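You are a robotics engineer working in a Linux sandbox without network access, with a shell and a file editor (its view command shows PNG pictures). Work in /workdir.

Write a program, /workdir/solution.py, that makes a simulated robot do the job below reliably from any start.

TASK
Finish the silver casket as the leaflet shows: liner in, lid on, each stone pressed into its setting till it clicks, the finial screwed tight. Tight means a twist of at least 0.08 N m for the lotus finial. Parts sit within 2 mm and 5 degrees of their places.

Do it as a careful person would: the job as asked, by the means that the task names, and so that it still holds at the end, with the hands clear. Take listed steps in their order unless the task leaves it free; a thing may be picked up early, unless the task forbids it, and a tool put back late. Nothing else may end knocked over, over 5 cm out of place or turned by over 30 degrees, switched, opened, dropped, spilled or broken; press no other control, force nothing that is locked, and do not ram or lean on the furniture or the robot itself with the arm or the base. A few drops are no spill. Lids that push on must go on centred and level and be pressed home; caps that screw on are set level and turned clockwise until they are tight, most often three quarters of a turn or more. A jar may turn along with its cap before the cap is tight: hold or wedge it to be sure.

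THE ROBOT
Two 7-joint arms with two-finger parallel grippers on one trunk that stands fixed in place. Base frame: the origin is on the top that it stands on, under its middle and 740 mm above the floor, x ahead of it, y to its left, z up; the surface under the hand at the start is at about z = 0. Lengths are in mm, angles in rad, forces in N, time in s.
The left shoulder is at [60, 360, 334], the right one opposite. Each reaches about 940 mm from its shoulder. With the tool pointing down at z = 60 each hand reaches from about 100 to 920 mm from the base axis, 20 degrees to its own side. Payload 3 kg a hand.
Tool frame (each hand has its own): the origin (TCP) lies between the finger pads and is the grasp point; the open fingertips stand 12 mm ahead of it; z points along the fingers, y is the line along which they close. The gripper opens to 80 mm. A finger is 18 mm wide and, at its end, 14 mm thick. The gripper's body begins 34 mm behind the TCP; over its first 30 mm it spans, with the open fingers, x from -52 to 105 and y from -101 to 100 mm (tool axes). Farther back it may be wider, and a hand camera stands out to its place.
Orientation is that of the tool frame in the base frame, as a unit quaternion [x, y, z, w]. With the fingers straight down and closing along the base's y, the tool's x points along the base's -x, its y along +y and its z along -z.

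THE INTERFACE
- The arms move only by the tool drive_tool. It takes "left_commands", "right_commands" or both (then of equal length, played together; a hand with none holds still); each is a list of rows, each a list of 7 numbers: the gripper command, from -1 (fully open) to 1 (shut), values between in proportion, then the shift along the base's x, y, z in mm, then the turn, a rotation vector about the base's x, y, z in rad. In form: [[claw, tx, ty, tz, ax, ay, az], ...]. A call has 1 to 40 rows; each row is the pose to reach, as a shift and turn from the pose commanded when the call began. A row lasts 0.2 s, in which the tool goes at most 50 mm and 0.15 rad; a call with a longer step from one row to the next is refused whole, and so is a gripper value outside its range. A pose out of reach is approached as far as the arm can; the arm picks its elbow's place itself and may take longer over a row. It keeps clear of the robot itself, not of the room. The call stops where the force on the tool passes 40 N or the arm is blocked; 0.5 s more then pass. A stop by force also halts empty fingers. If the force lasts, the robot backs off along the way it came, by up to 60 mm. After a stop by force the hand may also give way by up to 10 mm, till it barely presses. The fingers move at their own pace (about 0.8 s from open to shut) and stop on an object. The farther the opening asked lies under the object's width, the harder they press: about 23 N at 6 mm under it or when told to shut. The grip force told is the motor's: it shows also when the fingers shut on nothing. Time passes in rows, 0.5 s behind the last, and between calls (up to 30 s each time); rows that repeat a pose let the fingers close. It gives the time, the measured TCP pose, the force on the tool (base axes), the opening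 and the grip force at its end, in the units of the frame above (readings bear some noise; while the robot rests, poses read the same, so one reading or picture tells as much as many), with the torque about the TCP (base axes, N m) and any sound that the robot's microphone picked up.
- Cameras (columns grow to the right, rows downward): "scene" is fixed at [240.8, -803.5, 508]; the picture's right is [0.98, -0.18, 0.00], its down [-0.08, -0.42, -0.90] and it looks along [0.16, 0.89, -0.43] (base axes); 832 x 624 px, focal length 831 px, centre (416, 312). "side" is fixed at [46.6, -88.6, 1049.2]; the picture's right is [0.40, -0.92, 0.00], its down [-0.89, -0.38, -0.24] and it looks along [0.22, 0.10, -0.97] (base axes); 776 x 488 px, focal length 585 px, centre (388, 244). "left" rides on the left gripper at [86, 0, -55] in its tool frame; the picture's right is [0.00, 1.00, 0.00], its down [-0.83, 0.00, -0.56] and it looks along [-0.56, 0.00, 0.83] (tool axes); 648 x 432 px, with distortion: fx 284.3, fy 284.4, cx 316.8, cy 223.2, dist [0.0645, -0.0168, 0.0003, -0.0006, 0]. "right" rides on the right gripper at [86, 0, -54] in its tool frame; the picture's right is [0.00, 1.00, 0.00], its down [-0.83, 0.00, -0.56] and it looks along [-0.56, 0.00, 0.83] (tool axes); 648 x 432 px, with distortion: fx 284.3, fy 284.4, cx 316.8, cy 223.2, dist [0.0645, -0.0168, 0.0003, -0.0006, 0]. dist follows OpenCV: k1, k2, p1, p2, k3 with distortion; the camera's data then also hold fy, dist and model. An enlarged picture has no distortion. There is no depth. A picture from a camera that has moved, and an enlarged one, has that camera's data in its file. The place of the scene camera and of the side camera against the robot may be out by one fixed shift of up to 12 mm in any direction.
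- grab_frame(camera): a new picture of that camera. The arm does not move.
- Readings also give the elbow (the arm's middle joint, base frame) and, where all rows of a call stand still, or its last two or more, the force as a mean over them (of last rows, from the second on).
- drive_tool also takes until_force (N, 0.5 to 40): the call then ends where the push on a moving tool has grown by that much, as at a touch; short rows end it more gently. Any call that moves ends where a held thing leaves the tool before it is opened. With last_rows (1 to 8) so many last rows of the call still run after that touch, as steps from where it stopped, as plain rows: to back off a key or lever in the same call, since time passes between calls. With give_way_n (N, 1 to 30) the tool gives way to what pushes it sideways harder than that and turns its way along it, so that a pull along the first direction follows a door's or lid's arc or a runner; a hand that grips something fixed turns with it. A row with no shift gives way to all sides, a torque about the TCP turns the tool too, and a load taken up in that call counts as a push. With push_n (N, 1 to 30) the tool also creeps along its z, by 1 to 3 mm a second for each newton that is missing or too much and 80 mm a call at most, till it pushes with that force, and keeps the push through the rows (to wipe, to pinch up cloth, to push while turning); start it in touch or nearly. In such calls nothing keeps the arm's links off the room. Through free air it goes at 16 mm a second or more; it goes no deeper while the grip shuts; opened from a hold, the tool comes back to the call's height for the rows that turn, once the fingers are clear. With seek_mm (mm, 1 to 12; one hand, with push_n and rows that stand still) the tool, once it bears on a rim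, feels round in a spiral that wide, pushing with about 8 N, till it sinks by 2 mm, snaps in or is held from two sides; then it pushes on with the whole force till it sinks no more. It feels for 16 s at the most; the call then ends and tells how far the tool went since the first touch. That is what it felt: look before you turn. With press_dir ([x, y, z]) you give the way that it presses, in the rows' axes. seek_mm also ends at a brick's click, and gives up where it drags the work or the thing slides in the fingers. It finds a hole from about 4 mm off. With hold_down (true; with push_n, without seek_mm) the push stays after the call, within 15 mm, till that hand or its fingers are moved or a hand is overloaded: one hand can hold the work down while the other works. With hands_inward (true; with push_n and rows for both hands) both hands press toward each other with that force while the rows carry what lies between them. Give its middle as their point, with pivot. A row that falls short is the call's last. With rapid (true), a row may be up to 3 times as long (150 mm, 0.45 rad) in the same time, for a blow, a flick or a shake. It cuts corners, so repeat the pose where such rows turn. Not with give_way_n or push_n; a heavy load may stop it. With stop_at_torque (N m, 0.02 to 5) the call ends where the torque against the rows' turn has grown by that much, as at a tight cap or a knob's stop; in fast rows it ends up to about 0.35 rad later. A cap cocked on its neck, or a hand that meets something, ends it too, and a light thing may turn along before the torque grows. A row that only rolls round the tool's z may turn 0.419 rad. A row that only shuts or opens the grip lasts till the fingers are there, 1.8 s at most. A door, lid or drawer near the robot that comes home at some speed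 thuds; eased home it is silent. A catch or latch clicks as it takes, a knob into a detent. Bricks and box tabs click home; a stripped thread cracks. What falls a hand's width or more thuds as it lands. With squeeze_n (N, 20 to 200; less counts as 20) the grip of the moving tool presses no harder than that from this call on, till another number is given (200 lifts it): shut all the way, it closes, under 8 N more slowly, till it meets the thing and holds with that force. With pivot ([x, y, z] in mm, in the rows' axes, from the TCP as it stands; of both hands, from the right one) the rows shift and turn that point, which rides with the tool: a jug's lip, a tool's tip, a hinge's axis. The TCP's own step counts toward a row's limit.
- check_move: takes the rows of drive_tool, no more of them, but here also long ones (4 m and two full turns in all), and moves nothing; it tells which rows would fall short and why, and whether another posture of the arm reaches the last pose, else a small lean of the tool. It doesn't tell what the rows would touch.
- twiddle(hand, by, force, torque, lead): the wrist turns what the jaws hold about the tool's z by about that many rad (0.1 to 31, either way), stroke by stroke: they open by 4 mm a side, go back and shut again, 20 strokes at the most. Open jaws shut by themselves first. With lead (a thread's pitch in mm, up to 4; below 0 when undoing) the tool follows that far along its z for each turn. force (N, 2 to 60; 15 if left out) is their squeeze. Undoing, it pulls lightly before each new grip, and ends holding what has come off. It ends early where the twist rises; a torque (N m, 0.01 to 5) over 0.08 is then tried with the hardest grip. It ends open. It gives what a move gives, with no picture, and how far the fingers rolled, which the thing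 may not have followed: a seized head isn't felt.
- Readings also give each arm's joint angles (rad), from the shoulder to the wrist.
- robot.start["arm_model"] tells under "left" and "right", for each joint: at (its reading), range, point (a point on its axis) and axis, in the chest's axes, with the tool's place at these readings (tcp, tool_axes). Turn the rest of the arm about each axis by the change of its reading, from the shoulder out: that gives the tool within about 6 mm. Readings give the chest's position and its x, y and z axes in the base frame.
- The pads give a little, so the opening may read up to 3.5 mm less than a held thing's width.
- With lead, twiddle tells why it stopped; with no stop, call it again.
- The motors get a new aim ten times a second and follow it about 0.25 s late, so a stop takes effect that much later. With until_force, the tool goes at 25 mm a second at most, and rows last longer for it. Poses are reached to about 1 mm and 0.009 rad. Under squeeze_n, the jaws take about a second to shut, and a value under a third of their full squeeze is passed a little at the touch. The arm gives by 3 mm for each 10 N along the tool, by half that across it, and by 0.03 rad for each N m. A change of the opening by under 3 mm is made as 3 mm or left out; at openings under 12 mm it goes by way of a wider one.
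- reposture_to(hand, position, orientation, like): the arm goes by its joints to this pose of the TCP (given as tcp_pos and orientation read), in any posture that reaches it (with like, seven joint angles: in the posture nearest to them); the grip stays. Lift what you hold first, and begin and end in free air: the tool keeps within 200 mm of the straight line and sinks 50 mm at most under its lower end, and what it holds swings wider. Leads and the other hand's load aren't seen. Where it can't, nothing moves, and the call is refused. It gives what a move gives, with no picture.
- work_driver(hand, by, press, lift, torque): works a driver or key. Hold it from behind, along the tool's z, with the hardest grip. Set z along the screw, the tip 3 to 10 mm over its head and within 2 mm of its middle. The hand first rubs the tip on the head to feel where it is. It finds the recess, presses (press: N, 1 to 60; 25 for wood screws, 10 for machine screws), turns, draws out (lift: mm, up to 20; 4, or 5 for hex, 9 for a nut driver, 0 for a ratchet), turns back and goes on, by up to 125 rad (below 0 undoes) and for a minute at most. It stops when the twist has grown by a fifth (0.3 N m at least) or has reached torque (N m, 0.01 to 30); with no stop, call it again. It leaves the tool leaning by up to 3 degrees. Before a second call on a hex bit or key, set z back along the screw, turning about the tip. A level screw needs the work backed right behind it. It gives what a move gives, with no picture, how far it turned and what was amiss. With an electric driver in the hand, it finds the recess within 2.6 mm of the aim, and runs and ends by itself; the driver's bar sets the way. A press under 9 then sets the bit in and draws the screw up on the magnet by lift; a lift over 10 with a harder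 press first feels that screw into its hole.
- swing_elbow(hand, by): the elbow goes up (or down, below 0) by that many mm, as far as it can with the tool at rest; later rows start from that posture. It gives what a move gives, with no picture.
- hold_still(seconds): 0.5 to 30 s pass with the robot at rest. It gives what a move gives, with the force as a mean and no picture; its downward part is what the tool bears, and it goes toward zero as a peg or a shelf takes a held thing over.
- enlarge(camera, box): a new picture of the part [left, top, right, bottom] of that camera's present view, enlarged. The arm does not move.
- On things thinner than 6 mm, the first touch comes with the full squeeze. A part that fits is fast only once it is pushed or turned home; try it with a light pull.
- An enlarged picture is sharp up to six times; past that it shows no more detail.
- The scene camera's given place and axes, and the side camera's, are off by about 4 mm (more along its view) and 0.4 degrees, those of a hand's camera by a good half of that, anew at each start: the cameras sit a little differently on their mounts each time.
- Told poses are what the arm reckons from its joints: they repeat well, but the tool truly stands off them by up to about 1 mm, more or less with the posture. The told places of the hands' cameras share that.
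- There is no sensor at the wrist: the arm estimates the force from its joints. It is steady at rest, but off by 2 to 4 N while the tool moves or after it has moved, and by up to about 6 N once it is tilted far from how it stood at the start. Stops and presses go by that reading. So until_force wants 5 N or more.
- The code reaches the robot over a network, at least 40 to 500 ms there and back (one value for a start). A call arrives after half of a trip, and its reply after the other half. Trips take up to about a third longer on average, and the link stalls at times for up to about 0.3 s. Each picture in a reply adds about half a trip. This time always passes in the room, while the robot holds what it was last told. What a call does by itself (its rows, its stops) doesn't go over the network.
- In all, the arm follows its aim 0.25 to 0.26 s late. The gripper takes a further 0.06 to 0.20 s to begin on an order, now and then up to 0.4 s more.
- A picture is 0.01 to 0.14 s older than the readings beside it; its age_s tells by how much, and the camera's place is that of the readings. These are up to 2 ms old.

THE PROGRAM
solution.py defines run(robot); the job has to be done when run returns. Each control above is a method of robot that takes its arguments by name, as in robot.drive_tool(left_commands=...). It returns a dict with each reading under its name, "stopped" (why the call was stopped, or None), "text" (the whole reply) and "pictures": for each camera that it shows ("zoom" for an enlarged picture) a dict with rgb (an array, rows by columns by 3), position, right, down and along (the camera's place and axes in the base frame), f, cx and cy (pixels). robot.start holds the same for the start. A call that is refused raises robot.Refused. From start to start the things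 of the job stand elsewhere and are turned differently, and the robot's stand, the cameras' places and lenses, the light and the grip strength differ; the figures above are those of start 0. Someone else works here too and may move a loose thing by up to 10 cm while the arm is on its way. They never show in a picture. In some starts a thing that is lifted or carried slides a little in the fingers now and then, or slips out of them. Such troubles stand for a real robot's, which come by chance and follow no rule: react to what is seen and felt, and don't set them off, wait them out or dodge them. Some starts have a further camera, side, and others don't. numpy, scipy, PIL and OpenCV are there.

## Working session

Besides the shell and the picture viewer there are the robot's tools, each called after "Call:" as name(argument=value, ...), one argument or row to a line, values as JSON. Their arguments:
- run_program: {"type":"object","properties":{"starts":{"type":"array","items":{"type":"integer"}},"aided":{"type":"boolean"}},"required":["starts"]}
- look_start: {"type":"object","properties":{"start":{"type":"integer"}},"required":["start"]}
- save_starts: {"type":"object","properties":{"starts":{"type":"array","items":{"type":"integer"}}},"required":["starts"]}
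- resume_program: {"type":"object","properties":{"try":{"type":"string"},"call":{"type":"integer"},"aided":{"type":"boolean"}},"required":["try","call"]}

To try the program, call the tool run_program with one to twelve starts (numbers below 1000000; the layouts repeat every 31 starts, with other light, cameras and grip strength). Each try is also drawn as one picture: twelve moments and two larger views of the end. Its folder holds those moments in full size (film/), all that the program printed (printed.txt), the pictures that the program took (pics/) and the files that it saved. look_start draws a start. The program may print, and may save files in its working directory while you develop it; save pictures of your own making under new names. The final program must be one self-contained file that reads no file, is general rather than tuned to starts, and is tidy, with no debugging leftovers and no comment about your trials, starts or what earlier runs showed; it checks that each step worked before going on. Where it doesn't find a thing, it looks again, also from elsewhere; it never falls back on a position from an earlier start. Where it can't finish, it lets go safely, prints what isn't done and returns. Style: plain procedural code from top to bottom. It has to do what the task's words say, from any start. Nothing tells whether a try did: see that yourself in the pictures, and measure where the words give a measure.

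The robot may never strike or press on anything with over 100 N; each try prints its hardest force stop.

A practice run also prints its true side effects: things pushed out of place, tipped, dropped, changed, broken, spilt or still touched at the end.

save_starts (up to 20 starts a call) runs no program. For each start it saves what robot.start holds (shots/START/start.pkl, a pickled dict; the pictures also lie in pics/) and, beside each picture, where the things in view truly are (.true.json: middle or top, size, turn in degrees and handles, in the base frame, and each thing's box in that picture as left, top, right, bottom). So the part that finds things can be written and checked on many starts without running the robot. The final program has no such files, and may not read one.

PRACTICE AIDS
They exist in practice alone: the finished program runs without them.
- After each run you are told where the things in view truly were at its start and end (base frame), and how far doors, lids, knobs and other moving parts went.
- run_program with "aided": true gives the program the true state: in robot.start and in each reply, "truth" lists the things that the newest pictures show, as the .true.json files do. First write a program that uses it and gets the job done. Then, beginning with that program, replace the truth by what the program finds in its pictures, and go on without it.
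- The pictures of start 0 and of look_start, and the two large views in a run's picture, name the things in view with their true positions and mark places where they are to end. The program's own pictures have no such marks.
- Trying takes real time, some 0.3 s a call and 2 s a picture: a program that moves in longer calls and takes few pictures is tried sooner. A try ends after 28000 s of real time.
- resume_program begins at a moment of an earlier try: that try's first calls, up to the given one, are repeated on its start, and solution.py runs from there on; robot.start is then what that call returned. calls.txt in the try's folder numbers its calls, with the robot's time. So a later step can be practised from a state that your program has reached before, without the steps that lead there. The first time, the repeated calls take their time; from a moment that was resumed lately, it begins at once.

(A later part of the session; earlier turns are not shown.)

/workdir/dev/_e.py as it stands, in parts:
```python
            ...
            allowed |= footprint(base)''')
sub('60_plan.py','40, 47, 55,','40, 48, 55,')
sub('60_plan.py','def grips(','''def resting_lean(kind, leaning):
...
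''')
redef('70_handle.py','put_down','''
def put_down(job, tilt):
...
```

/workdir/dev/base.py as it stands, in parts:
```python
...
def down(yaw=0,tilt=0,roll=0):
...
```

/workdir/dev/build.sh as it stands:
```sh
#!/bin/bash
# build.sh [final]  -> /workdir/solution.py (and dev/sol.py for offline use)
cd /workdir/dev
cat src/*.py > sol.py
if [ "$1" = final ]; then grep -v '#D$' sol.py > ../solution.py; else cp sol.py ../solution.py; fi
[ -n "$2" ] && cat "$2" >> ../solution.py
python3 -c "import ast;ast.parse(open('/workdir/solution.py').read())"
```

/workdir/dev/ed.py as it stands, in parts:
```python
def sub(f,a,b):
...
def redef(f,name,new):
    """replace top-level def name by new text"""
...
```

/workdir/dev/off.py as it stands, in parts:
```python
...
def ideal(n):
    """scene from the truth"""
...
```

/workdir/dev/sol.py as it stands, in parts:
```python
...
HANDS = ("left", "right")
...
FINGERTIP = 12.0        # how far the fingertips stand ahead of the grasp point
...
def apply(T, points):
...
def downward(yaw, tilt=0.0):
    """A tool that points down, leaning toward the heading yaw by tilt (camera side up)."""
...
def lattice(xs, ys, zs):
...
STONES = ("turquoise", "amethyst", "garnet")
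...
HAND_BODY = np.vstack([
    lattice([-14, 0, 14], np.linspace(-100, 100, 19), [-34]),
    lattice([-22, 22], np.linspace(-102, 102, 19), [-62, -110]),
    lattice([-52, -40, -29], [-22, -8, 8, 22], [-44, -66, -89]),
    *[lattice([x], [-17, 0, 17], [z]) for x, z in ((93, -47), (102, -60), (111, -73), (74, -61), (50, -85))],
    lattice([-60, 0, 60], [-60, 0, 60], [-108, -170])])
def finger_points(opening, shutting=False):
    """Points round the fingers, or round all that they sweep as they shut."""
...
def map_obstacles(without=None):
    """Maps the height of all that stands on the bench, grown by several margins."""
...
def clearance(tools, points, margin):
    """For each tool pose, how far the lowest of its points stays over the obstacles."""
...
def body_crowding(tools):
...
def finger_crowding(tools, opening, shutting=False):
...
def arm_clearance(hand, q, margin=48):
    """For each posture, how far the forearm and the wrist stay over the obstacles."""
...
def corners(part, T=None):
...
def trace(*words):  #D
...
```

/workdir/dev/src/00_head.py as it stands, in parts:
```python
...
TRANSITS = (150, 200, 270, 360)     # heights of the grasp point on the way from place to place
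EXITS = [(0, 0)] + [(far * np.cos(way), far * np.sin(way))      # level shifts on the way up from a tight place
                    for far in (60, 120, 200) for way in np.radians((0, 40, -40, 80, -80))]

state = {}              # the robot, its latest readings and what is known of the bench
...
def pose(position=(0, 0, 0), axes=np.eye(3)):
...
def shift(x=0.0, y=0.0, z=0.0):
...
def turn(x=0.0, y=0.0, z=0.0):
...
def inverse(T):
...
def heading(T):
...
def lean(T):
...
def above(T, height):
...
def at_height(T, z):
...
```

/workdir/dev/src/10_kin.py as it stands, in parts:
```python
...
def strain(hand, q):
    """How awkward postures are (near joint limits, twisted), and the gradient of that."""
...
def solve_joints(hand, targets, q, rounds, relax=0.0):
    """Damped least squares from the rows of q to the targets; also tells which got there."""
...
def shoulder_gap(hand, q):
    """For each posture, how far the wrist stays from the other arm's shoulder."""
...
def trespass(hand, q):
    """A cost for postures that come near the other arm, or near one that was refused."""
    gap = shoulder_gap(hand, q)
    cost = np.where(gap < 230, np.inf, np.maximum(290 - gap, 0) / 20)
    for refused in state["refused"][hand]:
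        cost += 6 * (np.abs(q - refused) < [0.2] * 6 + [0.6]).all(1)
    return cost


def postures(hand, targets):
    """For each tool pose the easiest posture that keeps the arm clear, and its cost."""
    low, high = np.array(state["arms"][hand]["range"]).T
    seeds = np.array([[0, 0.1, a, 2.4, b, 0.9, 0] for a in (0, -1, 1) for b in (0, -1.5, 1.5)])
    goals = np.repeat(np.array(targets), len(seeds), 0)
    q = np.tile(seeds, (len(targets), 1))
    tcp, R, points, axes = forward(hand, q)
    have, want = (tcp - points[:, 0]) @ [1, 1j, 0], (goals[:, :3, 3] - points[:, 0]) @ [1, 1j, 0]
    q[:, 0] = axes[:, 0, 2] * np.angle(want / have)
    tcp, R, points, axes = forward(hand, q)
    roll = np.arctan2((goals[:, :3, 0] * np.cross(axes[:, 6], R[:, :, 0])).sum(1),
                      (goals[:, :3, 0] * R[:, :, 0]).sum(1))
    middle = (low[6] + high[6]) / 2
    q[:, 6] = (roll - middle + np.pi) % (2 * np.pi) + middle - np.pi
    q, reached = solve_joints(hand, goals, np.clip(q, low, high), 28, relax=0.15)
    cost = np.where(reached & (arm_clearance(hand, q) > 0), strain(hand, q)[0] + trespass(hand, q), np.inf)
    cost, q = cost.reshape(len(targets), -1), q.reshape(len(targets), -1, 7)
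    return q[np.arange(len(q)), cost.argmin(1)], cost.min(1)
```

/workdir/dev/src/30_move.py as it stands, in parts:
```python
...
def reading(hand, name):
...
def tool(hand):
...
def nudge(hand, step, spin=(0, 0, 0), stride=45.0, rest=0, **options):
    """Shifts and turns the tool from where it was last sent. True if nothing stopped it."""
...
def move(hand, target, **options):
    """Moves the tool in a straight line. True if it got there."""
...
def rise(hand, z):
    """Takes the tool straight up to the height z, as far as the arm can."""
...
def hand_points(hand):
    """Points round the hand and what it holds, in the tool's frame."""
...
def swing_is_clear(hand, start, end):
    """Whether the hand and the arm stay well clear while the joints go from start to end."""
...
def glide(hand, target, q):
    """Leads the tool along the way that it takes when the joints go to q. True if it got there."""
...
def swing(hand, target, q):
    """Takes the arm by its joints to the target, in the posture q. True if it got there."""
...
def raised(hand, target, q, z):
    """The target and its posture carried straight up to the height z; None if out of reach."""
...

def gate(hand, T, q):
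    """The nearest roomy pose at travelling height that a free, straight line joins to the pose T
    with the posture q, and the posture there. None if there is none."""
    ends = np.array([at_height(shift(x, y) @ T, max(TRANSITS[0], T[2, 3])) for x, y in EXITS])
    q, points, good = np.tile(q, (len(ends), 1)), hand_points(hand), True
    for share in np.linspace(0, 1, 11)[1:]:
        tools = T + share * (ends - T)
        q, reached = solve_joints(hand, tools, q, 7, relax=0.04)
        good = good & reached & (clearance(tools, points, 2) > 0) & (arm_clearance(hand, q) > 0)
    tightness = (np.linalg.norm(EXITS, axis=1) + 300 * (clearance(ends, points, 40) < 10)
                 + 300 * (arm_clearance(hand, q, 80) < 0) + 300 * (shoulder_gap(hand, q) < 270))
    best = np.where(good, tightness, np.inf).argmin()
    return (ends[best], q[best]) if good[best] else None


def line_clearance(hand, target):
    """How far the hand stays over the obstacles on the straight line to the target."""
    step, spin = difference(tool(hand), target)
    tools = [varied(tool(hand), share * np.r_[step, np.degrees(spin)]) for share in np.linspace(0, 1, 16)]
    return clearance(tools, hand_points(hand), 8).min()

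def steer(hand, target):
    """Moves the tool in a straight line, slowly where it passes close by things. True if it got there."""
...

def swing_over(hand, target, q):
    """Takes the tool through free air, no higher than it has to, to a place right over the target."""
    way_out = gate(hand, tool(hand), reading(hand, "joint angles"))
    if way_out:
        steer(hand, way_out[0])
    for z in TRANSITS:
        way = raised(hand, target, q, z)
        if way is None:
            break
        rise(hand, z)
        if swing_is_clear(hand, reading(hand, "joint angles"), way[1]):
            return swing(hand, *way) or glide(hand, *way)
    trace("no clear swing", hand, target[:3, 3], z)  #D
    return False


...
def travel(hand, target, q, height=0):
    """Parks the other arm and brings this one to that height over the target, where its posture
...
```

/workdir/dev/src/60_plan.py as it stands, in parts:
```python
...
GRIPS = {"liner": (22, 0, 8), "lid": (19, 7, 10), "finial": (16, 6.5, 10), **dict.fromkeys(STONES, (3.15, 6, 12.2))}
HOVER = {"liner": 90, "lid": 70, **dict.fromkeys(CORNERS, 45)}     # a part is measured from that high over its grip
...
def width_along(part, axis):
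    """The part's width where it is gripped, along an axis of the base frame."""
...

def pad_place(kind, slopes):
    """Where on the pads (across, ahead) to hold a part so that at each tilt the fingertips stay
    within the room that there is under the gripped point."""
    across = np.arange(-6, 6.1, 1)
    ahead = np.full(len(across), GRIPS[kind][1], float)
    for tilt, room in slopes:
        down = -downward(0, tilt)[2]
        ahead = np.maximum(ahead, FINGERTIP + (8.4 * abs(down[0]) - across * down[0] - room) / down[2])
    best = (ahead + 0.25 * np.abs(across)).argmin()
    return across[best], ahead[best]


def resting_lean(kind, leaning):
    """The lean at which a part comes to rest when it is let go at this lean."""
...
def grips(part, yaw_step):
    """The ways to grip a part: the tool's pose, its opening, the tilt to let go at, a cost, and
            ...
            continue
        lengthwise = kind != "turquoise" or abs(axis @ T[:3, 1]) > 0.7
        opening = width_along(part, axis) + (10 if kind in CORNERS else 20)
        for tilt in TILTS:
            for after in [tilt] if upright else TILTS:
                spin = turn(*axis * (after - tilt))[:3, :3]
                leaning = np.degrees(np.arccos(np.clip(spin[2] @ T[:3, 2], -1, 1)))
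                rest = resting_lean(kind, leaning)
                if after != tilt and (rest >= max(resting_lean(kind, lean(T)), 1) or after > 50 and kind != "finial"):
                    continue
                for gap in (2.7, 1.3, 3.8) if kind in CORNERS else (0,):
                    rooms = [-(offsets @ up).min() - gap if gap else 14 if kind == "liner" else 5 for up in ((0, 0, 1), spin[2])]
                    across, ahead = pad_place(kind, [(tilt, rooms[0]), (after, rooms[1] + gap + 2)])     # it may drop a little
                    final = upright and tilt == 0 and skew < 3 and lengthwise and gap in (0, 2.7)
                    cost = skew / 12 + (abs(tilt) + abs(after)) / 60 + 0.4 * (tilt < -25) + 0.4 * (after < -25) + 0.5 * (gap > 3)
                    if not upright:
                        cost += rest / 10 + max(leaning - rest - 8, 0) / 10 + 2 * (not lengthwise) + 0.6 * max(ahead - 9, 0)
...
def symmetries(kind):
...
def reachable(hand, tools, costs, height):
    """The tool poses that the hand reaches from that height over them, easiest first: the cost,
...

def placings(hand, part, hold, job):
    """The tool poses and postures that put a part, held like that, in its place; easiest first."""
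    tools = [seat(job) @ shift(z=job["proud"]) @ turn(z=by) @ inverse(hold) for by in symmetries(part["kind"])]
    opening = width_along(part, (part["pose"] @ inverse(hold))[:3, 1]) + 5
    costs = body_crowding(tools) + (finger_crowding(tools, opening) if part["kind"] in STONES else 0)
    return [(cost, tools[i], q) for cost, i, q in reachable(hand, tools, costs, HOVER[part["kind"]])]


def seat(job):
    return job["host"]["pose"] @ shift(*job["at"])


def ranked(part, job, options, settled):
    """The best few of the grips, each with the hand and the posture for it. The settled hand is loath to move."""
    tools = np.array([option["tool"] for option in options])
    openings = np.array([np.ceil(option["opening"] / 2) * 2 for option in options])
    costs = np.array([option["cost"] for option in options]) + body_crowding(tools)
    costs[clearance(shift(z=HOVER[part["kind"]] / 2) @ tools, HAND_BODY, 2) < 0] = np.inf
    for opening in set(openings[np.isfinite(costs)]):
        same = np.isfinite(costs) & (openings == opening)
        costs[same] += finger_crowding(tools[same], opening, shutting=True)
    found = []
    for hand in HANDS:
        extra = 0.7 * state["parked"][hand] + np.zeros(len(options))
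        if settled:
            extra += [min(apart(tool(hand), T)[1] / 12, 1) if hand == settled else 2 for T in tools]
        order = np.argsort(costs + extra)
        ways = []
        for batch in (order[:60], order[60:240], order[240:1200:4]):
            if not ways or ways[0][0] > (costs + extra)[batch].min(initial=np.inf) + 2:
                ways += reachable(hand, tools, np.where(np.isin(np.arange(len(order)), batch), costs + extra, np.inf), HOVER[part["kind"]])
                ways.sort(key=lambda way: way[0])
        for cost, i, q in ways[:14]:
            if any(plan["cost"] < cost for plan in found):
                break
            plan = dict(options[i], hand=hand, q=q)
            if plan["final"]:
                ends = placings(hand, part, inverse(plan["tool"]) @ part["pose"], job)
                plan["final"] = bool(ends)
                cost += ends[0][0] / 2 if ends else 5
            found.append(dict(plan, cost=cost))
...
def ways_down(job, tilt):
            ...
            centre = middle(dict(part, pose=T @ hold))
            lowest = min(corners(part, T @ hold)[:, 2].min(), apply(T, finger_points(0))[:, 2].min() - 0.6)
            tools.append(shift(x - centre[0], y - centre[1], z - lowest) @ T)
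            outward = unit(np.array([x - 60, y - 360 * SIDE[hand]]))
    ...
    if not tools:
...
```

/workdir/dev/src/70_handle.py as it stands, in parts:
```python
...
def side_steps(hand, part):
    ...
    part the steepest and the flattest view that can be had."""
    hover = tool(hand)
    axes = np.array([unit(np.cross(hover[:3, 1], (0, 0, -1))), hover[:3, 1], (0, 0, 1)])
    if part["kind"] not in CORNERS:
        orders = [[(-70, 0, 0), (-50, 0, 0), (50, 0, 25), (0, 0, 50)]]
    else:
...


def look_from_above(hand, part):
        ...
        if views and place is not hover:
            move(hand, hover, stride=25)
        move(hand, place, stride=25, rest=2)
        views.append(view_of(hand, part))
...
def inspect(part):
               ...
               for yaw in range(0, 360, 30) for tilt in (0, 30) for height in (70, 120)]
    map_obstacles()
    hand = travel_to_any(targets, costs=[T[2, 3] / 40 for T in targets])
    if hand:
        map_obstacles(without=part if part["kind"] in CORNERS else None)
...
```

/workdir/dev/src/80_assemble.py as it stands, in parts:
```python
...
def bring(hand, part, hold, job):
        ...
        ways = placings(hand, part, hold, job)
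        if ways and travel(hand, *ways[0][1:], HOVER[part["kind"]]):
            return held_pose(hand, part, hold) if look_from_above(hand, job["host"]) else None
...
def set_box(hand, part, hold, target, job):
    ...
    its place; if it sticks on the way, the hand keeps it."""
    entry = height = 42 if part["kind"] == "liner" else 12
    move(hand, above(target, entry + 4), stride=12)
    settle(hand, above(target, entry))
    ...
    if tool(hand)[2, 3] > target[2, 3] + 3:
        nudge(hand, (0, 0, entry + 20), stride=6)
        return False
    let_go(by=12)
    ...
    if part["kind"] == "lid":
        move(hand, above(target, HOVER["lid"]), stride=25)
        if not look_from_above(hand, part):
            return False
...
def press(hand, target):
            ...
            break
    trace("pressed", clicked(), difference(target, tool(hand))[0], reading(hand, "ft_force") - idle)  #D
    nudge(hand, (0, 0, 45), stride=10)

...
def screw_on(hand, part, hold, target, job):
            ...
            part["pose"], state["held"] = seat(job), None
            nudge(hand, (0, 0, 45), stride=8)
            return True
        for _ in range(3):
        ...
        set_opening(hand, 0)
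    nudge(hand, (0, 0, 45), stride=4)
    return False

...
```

```bash
cd /workdir/dev && cat > _a.py <<'E'
from ed import *
sub('00_head.py','''EXITS = [(0, 0)] + [(far * np.cos(way), far * np.sin(way))      # level shifts on the way up from a tight place
                    for far in (60, 120, 200) for way in np.radians((0, 40, -40, 80, -80))]
''','''CEILING = 112.0         # how high a tool that points straight down can go close to its own shoulder
''')
sub('10_kin.py','''    seeds = np.array([[0, 0.1, a, 2.4, b, 0.9, 0] for a in (0, -1, 1) for b in (0, -1.5, 1.5)])
''','''    seeds = np.array([[0, 0.1, a, 2.4, b, 0.9, 0] for a in (0, -1, 1) for b in (0, -1.5, 1.5)]
                     + [[0, 0.25, 1.3 * way, 2.8, 2.4 * way, -0.35, 0] for way in (1, -1)])   # the wrist bent back
''')
sub('10_kin.py','''    """A cost for postures that come near the other arm, or near one that was refused."""
    gap = shoulder_gap(hand, q)
    cost = np.where(gap < 230, np.inf, np.maximum(290 - gap, 0) / 20)
''','''    """A cost for postures that come near the other arm, bend the wrist back or are like one that was refused."""
    gap = shoulder_gap(hand, q)
    cost = np.where(gap < 230, np.inf, np.maximum(290 - gap, 0) / 20) + 4 * (q[:, 5] < 0)
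''')
redef('30_move.py','gate','''
def gate(hand, T, q):
    """The nearest roomy pose at travelling height that a free, straight line joins to the pose T
    with the posture q, and the posture there. None if there is none."""
    top = at_height(T, max(TRANSITS[0], T[2, 3]))
    exits = [(0, top)]
    exits += [(far, turn(z=way) @ shift(far) @ turn(z=-way) @ top) for far in (60, 120, 200) for way in (0, 40, -40, 80, -80)]
    exits += [(700 + tilt, pose(top[:3, 3] + (0, 0, tilt), (turn(z=way) @ turn(tilt) @ turn(z=-way) @ top)[:3, :3]))
              for tilt in (15, 25) for way in range(0, 360, 45)]
    ends = np.array([end for _, end in exits])
    q, points, good = np.tile(q, (len(ends), 1)), hand_points(hand), True
    for share in np.linspace(0, 1, 11)[1:]:
        tools = T + share * (ends - T)
        q, reached = solve_joints(hand, tools, q, 7, relax=0.04)
        good = good & reached & (clearance(tools, points, 2) > 0) & (arm_clearance(hand, q) > 0)
    tightness = ([cost for cost, _ in exits] + 300 * (clearance(ends, points, 40) < 10) + 5 * strain(hand, q)[0]
                 + 300 * (arm_clearance(hand, q, 80) < 0) + 300 * (shoulder_gap(hand, q) < 270))
    best = np.where(good, tightness, np.inf).argmin()
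    return (ends[best], q[best]) if good[best] else None
''')
redef('60_plan.py','placings','''
def placings(hand, part, hold, job):
    """The ways to put a part, held like that, in its place, easiest first: the cost, the tool's
    pose, and the posture and height from which the tool comes down."""
    tools = [seat(job) @ shift(z=job["proud"]) @ turn(z=by) @ inverse(hold) for by in symmetries(part["kind"])]
    opening = width_along(part, (part["pose"] @ inverse(hold))[:3, 1]) + 5
    costs = body_crowding(tools) + (finger_crowding(tools, opening) if part["kind"] in STONES else 0)
    for height in (HOVER[part["kind"]], CEILING - tools[0][2, 3]):
        ways = reachable(hand, tools, costs, height)
        if ways:
            break
    return [(cost, tools[i], q, height) for cost, i, q in ways]
''')
sub('80_assemble.py','''travel(hand, *ways[0][1:], HOVER[part["kind"]]):''','''travel(hand, *ways[0][1:]):''')
E
python3 _a.py && ./build.sh dev && cat > _b.py <<'E'
from off import *
for n in (28,12):
  jobs=ideal(n); h='left'
  for j in jobs:
    p=j['p']; map_obstacles(without=p)
    g=[g for g in grips(dict(p,pose=shift(400,100,0)@turn(z=-90)),15) if g['final']]
    res=[]
    for o in g[::max(1,len(g)//4)]:
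        P=dict(p,pose=shift(400,100,0)@turn(z=-90)); hold=inverse(o['tool'])@P['pose']; state['held']=(h,P,hold); state['opening'][h]=15
        W=placings(h,P,hold,j)
        if W:
            c,T,q,ht=W[0]; G=gate(h,above(T,ht),q)
            res.append('%.1f yaw%d z%d %s gate %s'%(c,heading(T)+180,T[2,3]+ht,q,G and (G[0][:3,3].round(),round(180-lean(G[0])),G[1])))
        else: res.append(None)
    print(n,j['kind'],seat(j)[:2,3].round()); [print('    ',r) for r in dict.fromkeys(res)]
    p['pose']=seat(j)
E
python3 _b.py
```

```text
28 liner [263. 460.]
     10.3 yaw180 z112 [ 0.9   0.25 -1.56  2.78 -2.5  -0.43 -1.26] gate None
28 lid [263. 460.]
     10.0 yaw180 z112 [ 0.9   0.25 -1.56  2.78 -2.5  -0.43 -1.26] gate None
     10.3 yaw270 z112 [ 0.9   0.25 -1.56  2.78 -2.5  -0.43  0.31] gate None
28 turquoise [263. 429.]
     12.4 yaw90 z117 [ 1.18  0.31 -1.75  2.84 -2.41 -0.47 -2.82] gate None
28 turquoise [263. 491.]
     10.7 yaw270 z117 [ 0.71  0.25 -1.47  2.73 -2.54 -0.46  0.27] gate None
28 amethyst [292. 460.]
     10.3 yaw180 z117 [ 0.77  0.25 -1.34  2.68 -2.59 -0.46 -1.08] gate (array([292., 460., 165.]), 15, array([ 1.61,  0.54, -2.25,  2.9 , -2.23, -0.49, -1.46]))
28 amethyst [234. 460.]
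     11.9 yaw180 z112 [ 1.02  0.36 -1.81  2.91 -2.29 -0.47 -1.6 ] gate None
28 garnet [292. 414.]
     10.4 yaw180 z117 [ 1.09  0.26 -1.51  2.74 -2.52 -0.46 -0.99] gate None
     10.4 yaw179 z117 [ 1.09  0.26 -1.51  2.74 -2.52 -0.46 -0.99] gate None
28 garnet [234. 414.]
     12.9 yaw225 z117 [-2.04  0.32  2.01  2.94  2.41 -0.44  1.46] gate None
     12.9 yaw224 z117 [-2.04  0.32  2.01  2.94  2.41 -0.44  1.46] gate None
28 garnet [292. 506.]
     10.3 yaw14 z117 [-1.61  0.28  1.21  2.62  2.56 -0.49 -2.77] gate (array([292., 506., 165.]), 15, array([-2.46,  0.52,  2.06,  2.8 ,  2.31, -0.49, -2.55]))
28 garnet [234. 506.]
     11.0 yaw119 z117 [ 0.72  0.29 -1.63  2.79 -2.46 -0.47 -2.59] gate None
     11.0 yaw120 z117 [ 0.72  0.29 -1.63  2.79 -2.46 -0.47 -2.59] gate None
28 finial [263. 460.]
     13.3 yaw270 z141 [-2.2   0.23  1.9   2.75  2.69 -0.51  1.68] gate (array([263., 460., 165.]), 15, array([-2.64,  0.56,  2.38,  2.95,  2.37, -0.46,  2.01]))
12 liner [263. 260.]
     10.3 yaw0 z112 [-0.9   0.26  1.56  2.78  2.5  -0.43 -1.88] gate None
     10.3 yaw360 z112 [-0.9   0.26  1.56  2.78  2.5  -0.43 -1.88] gate None
12 lid [263. 260.]
     10.0 yaw180 z112 [ 1.81  0.25 -1.56  2.78 -2.51 -0.43 -0.33] gate None
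     10.3 yaw89 z112 [-0.9   0.26  1.56  2.78  2.5  -0.43 -0.31] gate None
12 turquoise [263. 229.]
     10.7 yaw90 z117 [-0.72  0.26  1.47  2.73  2.54 -0.46 -0.26] gate None
12 turquoise [263. 291.]
     12.7 yaw90 z117 [-1.18  0.36  1.76  2.86  2.33 -0.49 -0.23] gate None
12 amethyst [292. 260.]
     10.3 yaw180 z117 [ 1.58  0.24 -1.34  2.68 -2.59 -0.46 -0.26] gate None
12 amethyst [234. 260.]
     11.8 yaw180 z117 [-1.1   0.28  1.86  2.87  2.46 -0.44  1.4 ] gate None
12 garnet [292. 214.]
     10.3 yaw315 z117 [-0.47  0.28  1.2   2.61  2.57 -0.49 -2.71] gate (array([292., 214., 165.]), 15, array([-1.44,  0.42,  2.24,  2.83,  2.29, -0.44, -2.37]))
12 garnet [234. 214.]
     11.0 yaw30 z117 [ 2.11  0.25 -1.61  2.78 -2.53 -0.45 -2.68] gate None
     11.0 yaw29 z117 [ 2.11  0.25 -1.61  2.78 -2.53 -0.45 -2.68] gate None
12 garnet [292. 306.]
     10.4 yaw210 z117 [ 1.55  0.26 -1.51  2.74 -2.52 -0.46 -0.  ] gate None
     10.4 yaw209 z117 [ 1.55  0.26 -1.51  2.74 -2.52 -0.46 -0.  ] gate None
12 garnet [234. 306.]
     13.7 yaw195 z117 [-1.47  0.29  2.03  2.93  2.47 -0.43  1.46] gate None
     13.7 yaw194 z117 [-1.47  0.29  2.03  2.93  2.47 -0.43  1.46] gate None
12 finial [263. 260.]
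     13.3 yaw360 z141 [ 2.2   0.23 -1.9   2.75 -2.68 -0.51 -3.26] gate (array([263., 260., 165.]), 15, array([ 2.65,  0.56, -2.38,  2.95, -2.37, -0.46, -3.58]))
```

```bash
cd /workdir/dev && cat > _a.py <<'E'
from ed import *
redef('30_move.py','gate','''
def gate(hand, T, q):
    """The nearest roomy pose at travelling height that a free, straight line joins to the pose T
    with the posture q, and the posture there. None if there is none."""
    top = at_height(T, max(TRANSITS[0], T[2, 3]))
    exits = np.vstack([(0, 0, 0), lattice((60, 120, 200), (0, 40, -40, 80, -80), (0, 25))])    # how far, which way, tilt
    ends = np.array([shift(*top[:3, 3]) @ turn(z=way) @ shift(far, 0, tilt) @ turn(y=-tilt) @ turn(z=-way) @ pose(axes=T[:3, :3])
                     for far, way, tilt in exits])
    q, points, good = np.tile(q, (len(ends), 1)), hand_points(hand), True
    for share in np.linspace(0, 1, 11)[1:]:
        tools = T + share * (ends - T)
        q, reached = solve_joints(hand, tools, q, 7, relax=0.04)
        good = good & reached & (clearance(tools, points, 2) > 0) & (arm_clearance(hand, q) > 0)
    tightness = (exits @ (1, 0, 12) + 300 * (clearance(ends, points, 40) < 10) + 400 * (q[:, 5] < -0.35)
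                 + 300 * (arm_clearance(hand, q, 80) < 0) + 300 * (shoulder_gap(hand, q) < 270))
    best = np.where(good, tightness, np.inf).argmin()
    return (ends[best], q[best]) if good[best] else None
''')
sub('60_plan.py','''    for height in (HOVER[part["kind"]], CEILING - tools[0][2, 3]):
        ways = reachable(hand, tools, costs, height)
        if ways:
            break
    return [(cost, tools[i], q, height) for cost, i, q in ways]
''','''    ways = []
    for height in (HOVER[part["kind"]], CEILING - tools[0][2, 3]):
        ways = [(cost, tools[i], q, height) for cost, i, q in reachable(hand, tools, costs, height)] or ways
        if ways and ways[0][2][5] > 0:
            break
    return ways
''')
E
python3 _a.py && ./build.sh dev && python3 _b.py
```

```text
28 liner [263. 460.]
     10.3 yaw180 z112 [ 0.9   0.25 -1.56  2.78 -2.5  -0.43 -1.26] gate (array([355., 537., 175.]), 25, array([ 1.57,  0.3 , -2.37,  2.8 , -2.  , -0.27, -1.85]))
28 lid [263. 460.]
     10.0 yaw180 z112 [ 0.9   0.25 -1.56  2.78 -2.5  -0.43 -1.26] gate (array([355., 537., 175.]), 25, array([ 1.57,  0.3 , -2.37,  2.8 , -2.  , -0.27, -1.85]))
     10.3 yaw270 z112 [ 0.9   0.25 -1.56  2.78 -2.5  -0.43  0.31] gate (array([355., 537., 175.]), 25, array([ 1.57,  0.3 , -2.37,  2.8 , -2.  , -0.27, -0.28]))
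28 turquoise [263. 429.]
     11.9 yaw90 z112 [ 1.13  0.27 -1.68  2.83 -2.47 -0.43 -2.75] gate (array([355., 506., 175.]), 25, array([ 1.7 ,  0.35, -2.38,  2.81, -2.12, -0.26, -3.19]))
28 turquoise [263. 491.]
     10.4 yaw270 z112 [ 0.62  0.23 -1.37  2.72 -2.58 -0.44  0.31] gate (array([309., 530., 175.]), 25, array([ 1.77,  0.38, -2.71,  2.96, -1.93, -0.27, -0.5 ]))
28 amethyst [292. 460.]
     10.0 yaw180 z112 [ 0.69  0.24 -1.26  2.68 -2.6  -0.45 -1.06] gate (array([338., 499., 175.]), 25, array([ 1.84,  0.37, -2.52,  2.85, -2.23, -0.25, -1.52]))
28 amethyst [234. 460.]
     11.9 yaw180 z112 [ 1.02  0.36 -1.81  2.91 -2.29 -0.47 -1.6 ] gate (array([387., 589., 175.]), 25, array([ 0.95,  0.22, -1.8 ,  2.6 , -2.05, -0.3 , -1.81]))
28 garnet [292. 414.]
     10.1 yaw180 z112 [ 1.    0.23 -1.41  2.73 -2.57 -0.43 -0.93] gate (array([338., 453., 175.]), 25, array([ 1.88,  0.5 , -2.39,  2.89, -2.18, -0.3 , -1.38]))
     10.1 yaw179 z112 [ 1.    0.23 -1.41  2.73 -2.57 -0.43 -0.93] gate (array([338., 453., 175.]), 25, array([ 1.88,  0.5 , -2.39,  2.89, -2.18, -0.3 , -1.38]))
28 garnet [234. 414.]
     12.4 yaw225 z112 [-2.    0.29  1.97  2.94  2.42 -0.41  1.44] gate (array([354., 414., 175.]), 25, array([-2.57,  0.39,  2.66,  2.91,  2.14, -0.25,  1.81]))
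     12.4 yaw224 z112 [-2.    0.29  1.97  2.94  2.42 -0.41  1.44] gate (array([354., 414., 175.]), 25, array([-2.57,  0.39,  2.66,  2.91,  2.14, -0.25,  1.81]))
28 garnet [292. 506.]
     9.9 yaw14 z112 [-1.55  0.28  1.15  2.62  2.56 -0.48 -2.76] gate (array([352., 506., 175.]), 25, array([-2.46,  0.44,  2.1 ,  2.73,  2.37, -0.3 , -2.58]))
28 garnet [234. 506.]
     10.6 yaw300 z112 [ 0.65  0.25 -1.55  2.78 -2.5  -0.43  0.6 ] gate (array([326., 583., 175.]), 25, array([ 1.37,  0.28, -2.4 ,  2.85, -1.77, -0.32, -0.2 ]))
28 finial [263. 460.]
     10.0 yaw240 z112 [ 0.9   0.25 -1.56  2.78 -2.5  -0.43 -0.21] gate (array([355., 537., 175.]), 25, array([ 1.57,  0.3 , -2.37,  2.8 , -2.  , -0.27, -0.8 ]))
     10.0 yaw239 z112 [ 0.9   0.25 -1.56  2.78 -2.5  -0.43 -0.21] gate (array([355., 537., 175.]), 25, array([ 1.57,  0.3 , -2.37,  2.8 , -2.  , -0.27, -0.8 ]))
12 liner [263. 260.]
     10.3 yaw0 z112 [-0.9   0.26  1.56  2.78  2.5  -0.43 -1.88] gate (array([355., 183., 175.]), 25, array([-1.57,  0.3 ,  2.37,  2.8 ,  1.99, -0.27, -1.29]))
     10.3 yaw360 z112 [-0.9   0.26  1.56  2.78  2.5  -0.43 -1.88] gate (array([355., 183., 175.]), 25, array([-1.57,  0.3 ,  2.37,  2.8 ,  1.99, -0.27, -1.29]))
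12 lid [263. 260.]
     10.0 yaw180 z112 [ 1.81  0.25 -1.56  2.78 -2.51 -0.43 -0.33] gate (array([383., 260., 175.]), 25, array([ 2.32,  0.38, -2.22,  2.78, -2.12, -0.29, -0.82]))
     10.3 yaw89 z112 [-0.9   0.26  1.56  2.78  2.5  -0.43 -0.31] gate (array([355., 183., 175.]), 25, array([-1.57,  0.3 ,  2.37,  2.8 ,  1.99, -0.27,  0.29]))
12 turquoise [263. 229.]
     10.4 yaw90 z112 [-0.63  0.23  1.37  2.72  2.58 -0.44 -0.31] gate (array([309., 190., 175.]), 25, array([-1.77,  0.39,  2.7 ,  2.96,  1.92, -0.28,  0.51]))
12 turquoise [263. 291.]
     12.0 yaw90 z112 [-1.13  0.3   1.7   2.84  2.4  -0.45 -0.31] gate (array([355., 214., 175.]), 25, array([-1.62,  0.4 ,  2.33,  2.86,  1.94, -0.3 ,  0.23]))
12 amethyst [292. 260.]
     10.0 yaw180 z112 [ 1.5   0.24 -1.26  2.68 -2.6  -0.44 -0.25] gate (array([352., 260., 175.]), 25, array([ 2.53,  0.42, -2.38,  2.84, -2.22, -0.27, -0.69]))
12 amethyst [234. 260.]
     11.4 yaw180 z112 [-1.05  0.25  1.8   2.87  2.49 -0.41  1.37] gate (array([326., 183., 175.]), 25, array([-1.85,  0.29,  2.7 ,  2.84,  2.18, -0.23,  1.75]))
12 garnet [292. 214.]
     9.9 yaw315 z112 [-0.42  0.28  1.14  2.61  2.57 -0.48 -2.7 ] gate (array([352., 214., 175.]), 25, array([-0.22, -0.19,  1.01,  2.69,  2.56, -0.28, -2.57]))
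12 garnet [234. 214.]
     10.6 yaw14 z112 [-0.65  0.25  1.55  2.78  2.5  -0.43 -1.39] gate (array([326., 137., 175.]), 25, array([-1.37,  0.28,  2.39,  2.85,  1.77, -0.32, -0.58]))
12 garnet [292. 306.]
     10.1 yaw210 z112 [ 1.46  0.23 -1.41  2.73 -2.57 -0.43  0.05] gate (array([412., 306., 175.]), 25, array([ 2.22,  0.25, -2.29,  2.72, -2.17, -0.25, -0.43]))
     10.1 yaw209 z112 [ 1.46  0.23 -1.41  2.73 -2.57 -0.43  0.05] gate (array([412., 306., 175.]), 25, array([ 2.22,  0.25, -2.29,  2.72, -2.17, -0.25, -0.43]))
12 garnet [234. 306.]
     13.4 yaw195 z112 [-1.43  0.26  1.98  2.93  2.48 -0.4   1.45] gate (array([326., 229., 175.]), 25, array([-1.94,  0.39,  2.6 ,  2.87,  2.32, -0.24,  1.68]))
     13.4 yaw194 z112 [-1.43  0.26  1.98  2.93  2.48 -0.4   1.45] gate (array([326., 229., 175.]), 25, array([-1.94,  0.39,  2.6 ,  2.87,  2.32, -0.24,  1.68]))
12 finial [263. 260.]
     10.0 yaw150 z112 [-0.9   0.25  1.56  2.78  2.5  -0.43  0.73] gate (array([355., 183., 175.]), 25, array([-1.57,  0.3 ,  2.37,  2.8 ,  2.01, -0.26,  1.32]))
     10.0 yaw149 z112 [-0.9   0.25  1.56  2.78  2.5  -0.43  0.73] gate (array([355., 183., 175.]), 25, array([-1.57,  0.3 ,  2.37,  2.8 ,  2.01, -0.26,  1.32]))
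```

```bash
cd /workdir/dev && cat > _a.py <<'E'
from ed import *
redef('60_plan.py','pad_place','''
def pad_place(kind, slopes):
    """Where on the pads (across, ahead) to hold a part so that at each tilt the fingertips and the
    hand's body stay within the room that there is under the gripped point."""
    across = np.arange(-6, 6.1, 1)
    ahead = np.full(len(across), GRIPS[kind][1], float)
    for tilt, room in slopes:
        down = -downward(0, tilt)[2, :3]
        depth = max(FINGERTIP * down[2] + 8.4 * abs(down[0]), (HAND_BODY @ down).max() + 1.5)
        ahead = np.maximum(ahead, (depth - across * down[0] - room) / down[2])
    best = (ahead + 0.25 * np.abs(across)).argmin()
    return across[best], ahead[best]
''')
sub('60_plan.py','''                if after != tilt and (rest >= max(resting_lean(kind, lean(T)), 1) or after > 50 and kind != "finial"):''','''                if after != tilt and rest >= max(resting_lean(kind, lean(T)), 1):''')
sub('60_plan.py','''            lowest = min(corners(part, T @ hold)[:, 2].min(), apply(T, finger_points(0))[:, 2].min() - 0.6)
''','''            lowest = min(apply(T, points)[:, 2].min() - gap
                         for points, gap in ((corners(part, hold), 0), (finger_points(0), 0.6), (HAND_BODY, 2.6)))
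''')
redef('30_move.py','swing_over','''
def come_out(hand):
    """Takes the tool from among the things up to travelling height."""
    way_out = gate(hand, tool(hand), reading(hand, "joint angles"))
    if way_out:
        steer(hand, way_out[0])


def swing_over(hand, target, q):
    """Takes the tool through free air, no higher than it has to, to a place right over the target."""
    come_out(hand)
    way = target, q
    for z in TRANSITS:
        way = raised(hand, target, q, z) or way
        rise(hand, z)
        if swing_is_clear(hand, reading(hand, "joint angles"), way[1]):
            return swing(hand, *way) or glide(hand, *way)
    trace("no clear swing", hand, target[:3, 3], z)  #D
    return False
''')
sub('80_assemble.py','''    entry = height = 42 if part["kind"] == "liner" else 12
''','''    hover = tool(hand)
    entry = height = 42 if part["kind"] == "liner" else 12
''')
sub('80_assemble.py','''        nudge(hand, (0, 0, entry + 20), stride=6)
''','''        move(hand, hover, stride=6)
''')
sub('80_assemble.py','''        move(hand, above(target, HOVER["lid"]), stride=25)
''','''        move(hand, hover, stride=25)
''')
sub('80_assemble.py','''reading(hand, "ft_force") - idle)  #D
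    nudge(hand, (0, 0, 45), stride=10)''','''reading(hand, "ft_force") - idle)  #D
    nudge(hand, (0, 0, 33), stride=10)''')
sub('80_assemble.py','''            nudge(hand, (0, 0, 45), stride=8)
            return True''','''            nudge(hand, (0, 0, 28), stride=7)
            return True''')
sub('80_assemble.py','''    nudge(hand, (0, 0, 45), stride=4)
    return False''','''    nudge(hand, (0, 0, 20), stride=4)
    return False''')
sub('90_main.py','''    for hand in HANDS:
        rise(hand, 250)''','''    map_obstacles()
    for hand in HANDS:
        come_out(hand)''')
sub('70_handle.py','''[[(-70, 0, 0), (-50, 0, 0), (50, 0, 25), (0, 0, 50)]]''','''[[(-70, 0, 0), (-50, 0, 0), (50, 0, 25), (50, 0, 0), (0, 0, 50), (0, 45, 0), (0, -45, 0)]]''')
E
python3 _a.py && ./build.sh dev && (timeout 560 python3 t_seq.py 28 12 0 13 7 > /tmp/s1.txt & timeout 560 python3 t_seq.py 30 29 27 25 10 > /tmp/s2.txt; wait; cat /tmp/s1.txt /tmp/s2.txt)
```

```text
30 18s 
29 16s 
27 28s fin (63,-125)l14:0>0 (414,-150)l6:-27>55 r0;
25 24s 
10 19s 
```

```bash
cd /workdir && cat dev/src/55_measure.py
```

```text
# ---------------------------------------------------------------- measuring parts closely

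# The ways that a stone may lie (upright, upside down, on its side, leaning on something):
# the tilts to try, how far the tilt may vary, and how rare that is in the open and by a step.
RESTS = (((0,), 0.1, 0, 0), ((180,), 1.5, 4, 4), ((90,), 2, 3, 3), ((20, 45, 70), 7, 12, 3), ((115, 140, 160), 7, 14, 6))


def corners(part, T=None):
    return apply(part["pose"] if T is None else T, np.vstack(SOLIDS[part["kind"]]))


def middle(part):
    return apply(part["pose"], (0, 0, np.vstack(SOLIDS[part["kind"]])[:, 2].max() / 2))


def floors_near(point):
    """The heights of the level faces that a small part at that point may rest on, and whether
    one of them ends there."""
    floors, step = [0.0, 8.0], False        # the bench and the sorting board
    for part in state["parts"]:
        if part["kind"] in ("board", "casket", "lid"):
            *size, z = SOLIDS[part["kind"]][0].max(0)
            inside = min(size - np.abs(apply(inverse(part["pose"]), point)[:2]))
            floors += [part["pose"][2, 3] + z] * int(inside > -14)
            step |= abs(inside) < 14
    return np.array(floors), step


def stone_outline(view, kind, centre):
    """How far a stone's patch of colour reaches in each direction of a view, and in which
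    directions its end is in plain sight. None if no such patch lies near the centre."""
    tint = view["log"] @ np.float32(HUES[kind])
    tint -= np.median(tint)
    scale = magnification(view, centre)
    _, labels, stats, middles = cv2.connectedComponentsWithStats(np.uint8(tint > (0.35 if kind == "amethyst" else 0.5)))
    areas, gaps = stats[:, 4] / scale ** 2, np.linalg.norm(middles - project(view, centre), axis=1) / scale
    gaps[(areas < 30) | (areas > 520)] = np.inf
    if gaps.min() > 22:
        return None
    patch = labels == gaps.argmin()
    patch = (cv2.dilate(patch.astype(np.uint8), np.ones((7, 7))) > 0) & (tint > np.median(tint[patch]) / 2)
    patch = cv2.morphologyEx(patch.astype(np.uint8), cv2.MORPH_OPEN, np.ones((3, 3)))
    points = np.argwhere(patch)[:, ::-1]
    reach = points @ COMPASS.T
    ends = points[reach.argmax(0)]
    plain = cv2.erode(view["free"], np.ones((5, 5)))[ends[:, 1], ends[:, 0]]
    return dict(view=view, reach=reach.max(0) + 0.3, plain=plain / scale)


def outline_gaps(outline, points):
    """By how many mm the hull of the points passes the outline in each direction."""
    return ((project(outline["view"], points) @ COMPASS.T).max(-2) - outline["reach"]) * outline["plain"]


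def fit_outlines(kind, outlines, start, spread, floors):
    """Fits a stone's pose to its patches of colour, which may lack the walls that mirror the bench."""
    def gaps(x, pull):
        points = apply(varied(start, x), CORNERS[kind])
        seen = np.concatenate([outline_gaps(outline, points) for outline in outlines])
        afloat = np.abs(points[:, 2].min() - floors).min()
        return np.r_[np.arcsinh(seen / 0.25) * np.where(seen > 0, 0.3, 0.6), pull * np.tanh(afloat / 4), x / spread]

    x = np.zeros(6)
    for pull in (0, 25):
        x = least_squares(gaps, x, x_scale=np.array(spread, float), max_nfev=20, args=(pull,)).x
    return varied(start, x)


def stone_edges(kind, view, T):
    """The outline that a stone shows to a view, and the creases of its wall and base."""
    eye = apply(inverse(T), view["camera"][:3, 3])
    rings = CORNERS[kind].reshape(6, -1, 3)
    onward = np.roll(rings, -1, 1)
    facing = (np.cross(onward[:-1] - rings[:-1], rings[1:] - rings[:-1]) * (eye - rings[:-1])).sum(2) > 0
    ends = np.ones(rings.shape[1], bool)
    under, over = np.vstack([ends & (eye[2] < 0), facing]), np.vstack([facing, ends & (eye[2] > rings[-1, 0, 2])])
    level = (under != over) | under & over & np.isin(range(6), (0, 1, 3 if kind == "turquoise" else 2))[:, None]
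    upright = facing != np.roll(facing, 1, 1)
    pairs = zip(np.vstack([rings[level], rings[:-1][upright]]), np.vstack([onward[level], rings[1:][upright]]))
    return np.vstack([line(p, q, 1.0) for p, q in pairs])


def fit_stone(kind, views, T, spread):
    """Fits a stone's pose to its edges, each view being free to stand off a little. Gives the pose
    and how surely each of its edge points is in the pictures."""
    T = search_edges(views, lambda view, start: stone_edges(kind, view, start), T, spread)
    for reaches in ((0.8, 0.5), (0.6, 0.4, 0.3)):
        edges = [stone_edges(kind, view, T) for view in views]

        def model(x):
            return [(view, placed(shift(*view["camera"][:3, :2] @ slack) @ varied(T, x), own))
                    for view, own, slack in zip(views, edges, x[6:].reshape(-1, 2))]

        x, _ = fit_edges(model, spread + [0.3, 0.3] * len(views), reaches)
        T, seen = varied(T, x), model(x)
    return T, np.concatenate([crispness(*pair) for pair in seen])


def locate_stone(part, views):
    """A loose stone's pose, whichever way it lies; None if it is not there."""
    kind, guess = part["kind"], middle(part)
    dump("stone", kind, views, part["pose"], None)  #D
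    outlines = [outline for outline in (stone_outline(view, kind, guess) for view in views) if outline]
    if len(outlines) < min(len(views), 2):
        return None
    views = [outline["view"] for outline in outlines]
    centres = [2 * (o["reach"] @ COMPASS) / len(COMPASS) for o in outlines]
    centre = least_squares(lambda p: np.r_[np.ravel([project(o["view"], p) - c for o, c in zip(outlines, centres)]),
                                           p[2] - guess[2]], guess).x
    rolls = {"turquoise": (0, 45, 90, 135), "amethyst": (0, 45), "garnet": (0,)}[kind]
    floors, step = floors_near(centre)
    fits = []
    for tilts, loose, *rarity in RESTS:
        tries = [shift(*centre) @ turn(z=yaw) @ turn(y=tilt) @ turn(z=roll) @ shift(z=-4.5)
                 for tilt in tilts for roll in rolls for yaw in range(0, 360, 15)]
        misfit = 0
        for outline in outlines:
            gaps = outline_gaps(outline, np.array([apply(T, CORNERS[kind]) for T in tries]))
            misfit = misfit + ((gaps - gaps @ COMPASS @ COMPASS.T * 2 / len(COMPASS)) ** 2).sum(1)
        rough = fit_outlines(kind, outlines, tries[misfit.argmin()], [4, 4, 4, 3 * loose, 3 * loose, 30], floors)
        T, sureness = fit_stone(kind, views, rough, [0.7, 0.7, 0.5, loose, loose, 4])
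        afloat = np.clip(min(corners(part, T)[:, 2].min() - floors, key=abs), -4, 4)
        score = (sureness - 0.65).sum() / len(views) - 1.4 * afloat ** 2 - rarity[int(step)]
        fits.append((score, sureness.mean(), above(T, -afloat / 2 * (abs(afloat) < 4))))
    _, quality, T = max(fits, key=lambda fit: fit[0])
    state["last fits"] = fits  #D
    trace("stone", kind, show(T), [(round(lean(f[2])), round(f[0]), round(float(f[1]), 2)) for f in fits])  #D
    return T if quality > 0.45 else None


def finial_edges(view, T):
    """The outline that the finial, collar and bud, shows to a view."""
    pieces = [CORNERS["finial"][keep] for keep in (CORNERS["finial"][:, 2] <= 9, CORNERS["finial"][:, 2] >= 9)]
    pixels = [project(view, apply(T, piece)).astype(np.float32) for piece in pieces]
    edges = []
    for piece, own, other in zip(pieces, pixels, pixels[::-1]):
        hull = piece[cv2.convexHull(own, returnPoints=False)[:, 0]]
        outline = np.vstack([line(p, q, 1.2) for p, q in zip(hull, np.roll(hull, -1, 0))])
        inside = [cv2.pointPolygonTest(cv2.convexHull(other), tuple(p), True) for p in project(view, apply(T, outline[:, 0]))]
        edges.append(outline[np.array(inside) < -1])
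    return np.vstack(edges)


def visible_edges(kind, view, T):
    if kind == "finial":
        return finial_edges(view, T)
    skirt = SKIRTS.get(kind, EDGES[kind][:0])
    outward = ((apply(inverse(T), view["camera"][:3, 3]) - skirt[:, 0]) * np.cross(skirt[:, 1], (0, 0, 1))).sum(1)
    return np.vstack([EDGES[kind], skirt[outward > 12]])


def fit_shape(kind, views, start, spread):
    """Fits the pose of a part that is known by its edges. Gives the pose and the fit's quality."""
    def shape(view, T):
        return visible_edges(kind, view, T)

    dump("shape", kind, views, start, spread)  #D
    start = search_edges(views, shape, start, spread)
    for reaches in ((0.8,), (0.8,), (0.6, 0.4)):
        start = slide_edges(views, shape, start, 0.35)[1]       # a fit may have caught the edge next to the right one
        edges = [shape(view, start) for view in views]
        x, quality = fit_edges(lambda x: [(v, placed(varied(start, x), e)) for v, e in zip(views, edges)],
                               np.maximum(spread, 0.3), reaches)
        start = varied(start, x)
    return start, quality


def best_shape(kind, views, tries, enough):
    """The best of the fits from several starts and spreads; stops at one that is good enough."""
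    fits = []
    for start, spread in tries:
        fits.append(fit_shape(kind, views, start, spread))
        if fits[-1][1] > enough:
            break
    T, quality = max(fits, key=lambda fit: fit[1])
    trace("shape", kind, show(T), [round(float(f[1]), 2) for f in fits])  #D
    return T, quality


def locate_finial(part, views):
    """The loose finial's pose, lying or standing; None if it is not there."""
    x, y, z = middle(part)
    dump("loc", "finial", views, part["pose"], None)  #D
    floors = floors_near((x, y, z))[0]
    floor = floors[np.abs(z - (17 if lean(part["pose"]) < 45 else 10.3) - floors).argmin()]
    starts = [shift(x, y, floor + 10.3) @ turn(z=yaw) @ shift(x=-17) @ turn(y=90) for yaw in range(0, 360, 12)]
    found = sorted((slide_edges(views, finial_edges, T, 0.9) for T in starts + [shift(x, y, floor)]), key=lambda f: -f[0])
    T, quality = best_shape("finial", views, [(T, [0.8, 0.8, 0.8, 0.2, 0.2, 4]) for _, T in found[:8]], 0.7)
    trace("   finial scores", [round(float(f[0]), 2) for f in found[:6]])  #D
    return T if quality > 0.55 and np.linalg.norm(apply(T, (0, 0, 17)) - (x, y, z)) < 25 else None


def locate_box(part, views):
    """The pose of the casket, the liner or the lid; None if it is not there."""
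    kind, guess = part["kind"], part["pose"]
    floors = np.array({"casket": [0], "liner": [0, 8, 16], "lid": [0, 8, 46]}[kind])
    level = shift(*guess[:2, 3], floors[np.abs(floors - guess[2, 3]).argmin()]) @ turn(z=heading(guess))
    T, quality = best_shape(kind, views, [(level, [k, k, 0.1, 0.05, 0.05, 0.7 * k]) for k in (3, 6, 1.5)], 0.75)
    if quality > 0.55 and abs(T[2, 3] - level[2, 3]) < 2.6 and lean(T) < 1.5:
        return T
    T, quality = best_shape(kind, views, [(guess, [k] * 6) for k in (2, 4, 7)], 0.75)
    return T if quality > 0.55 else None


def locate(part, views):
    """Measures a part anew. False if it is not where it was."""
    T = (locate_stone if part["kind"] in STONES else locate_finial if part["kind"] == "finial" else locate_box)(part, views)
    if T is not None:
        part["pose"] = T
        check(part)  #D
    return T is not None


def view_of(hand, part):
    """A close view of a part."""
    points = apply(part["pose"], EDGES["casket"][:, 0]) if part["kind"] == "casket" else corners(part)
    return close_view(hand, points, 12 if part["kind"] in CORNERS else 8)


def past(view, points):
    """The view without what lies behind these points."""
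    hidden = np.zeros_like(view["free"])
    cv2.fillConvexPoly(hidden, cv2.convexHull(project(view, points).astype(np.int32)), 1)
    return dict(view, free=view["free"] * (1 - cv2.dilate(hidden, np.ones((9, 9)))))
```

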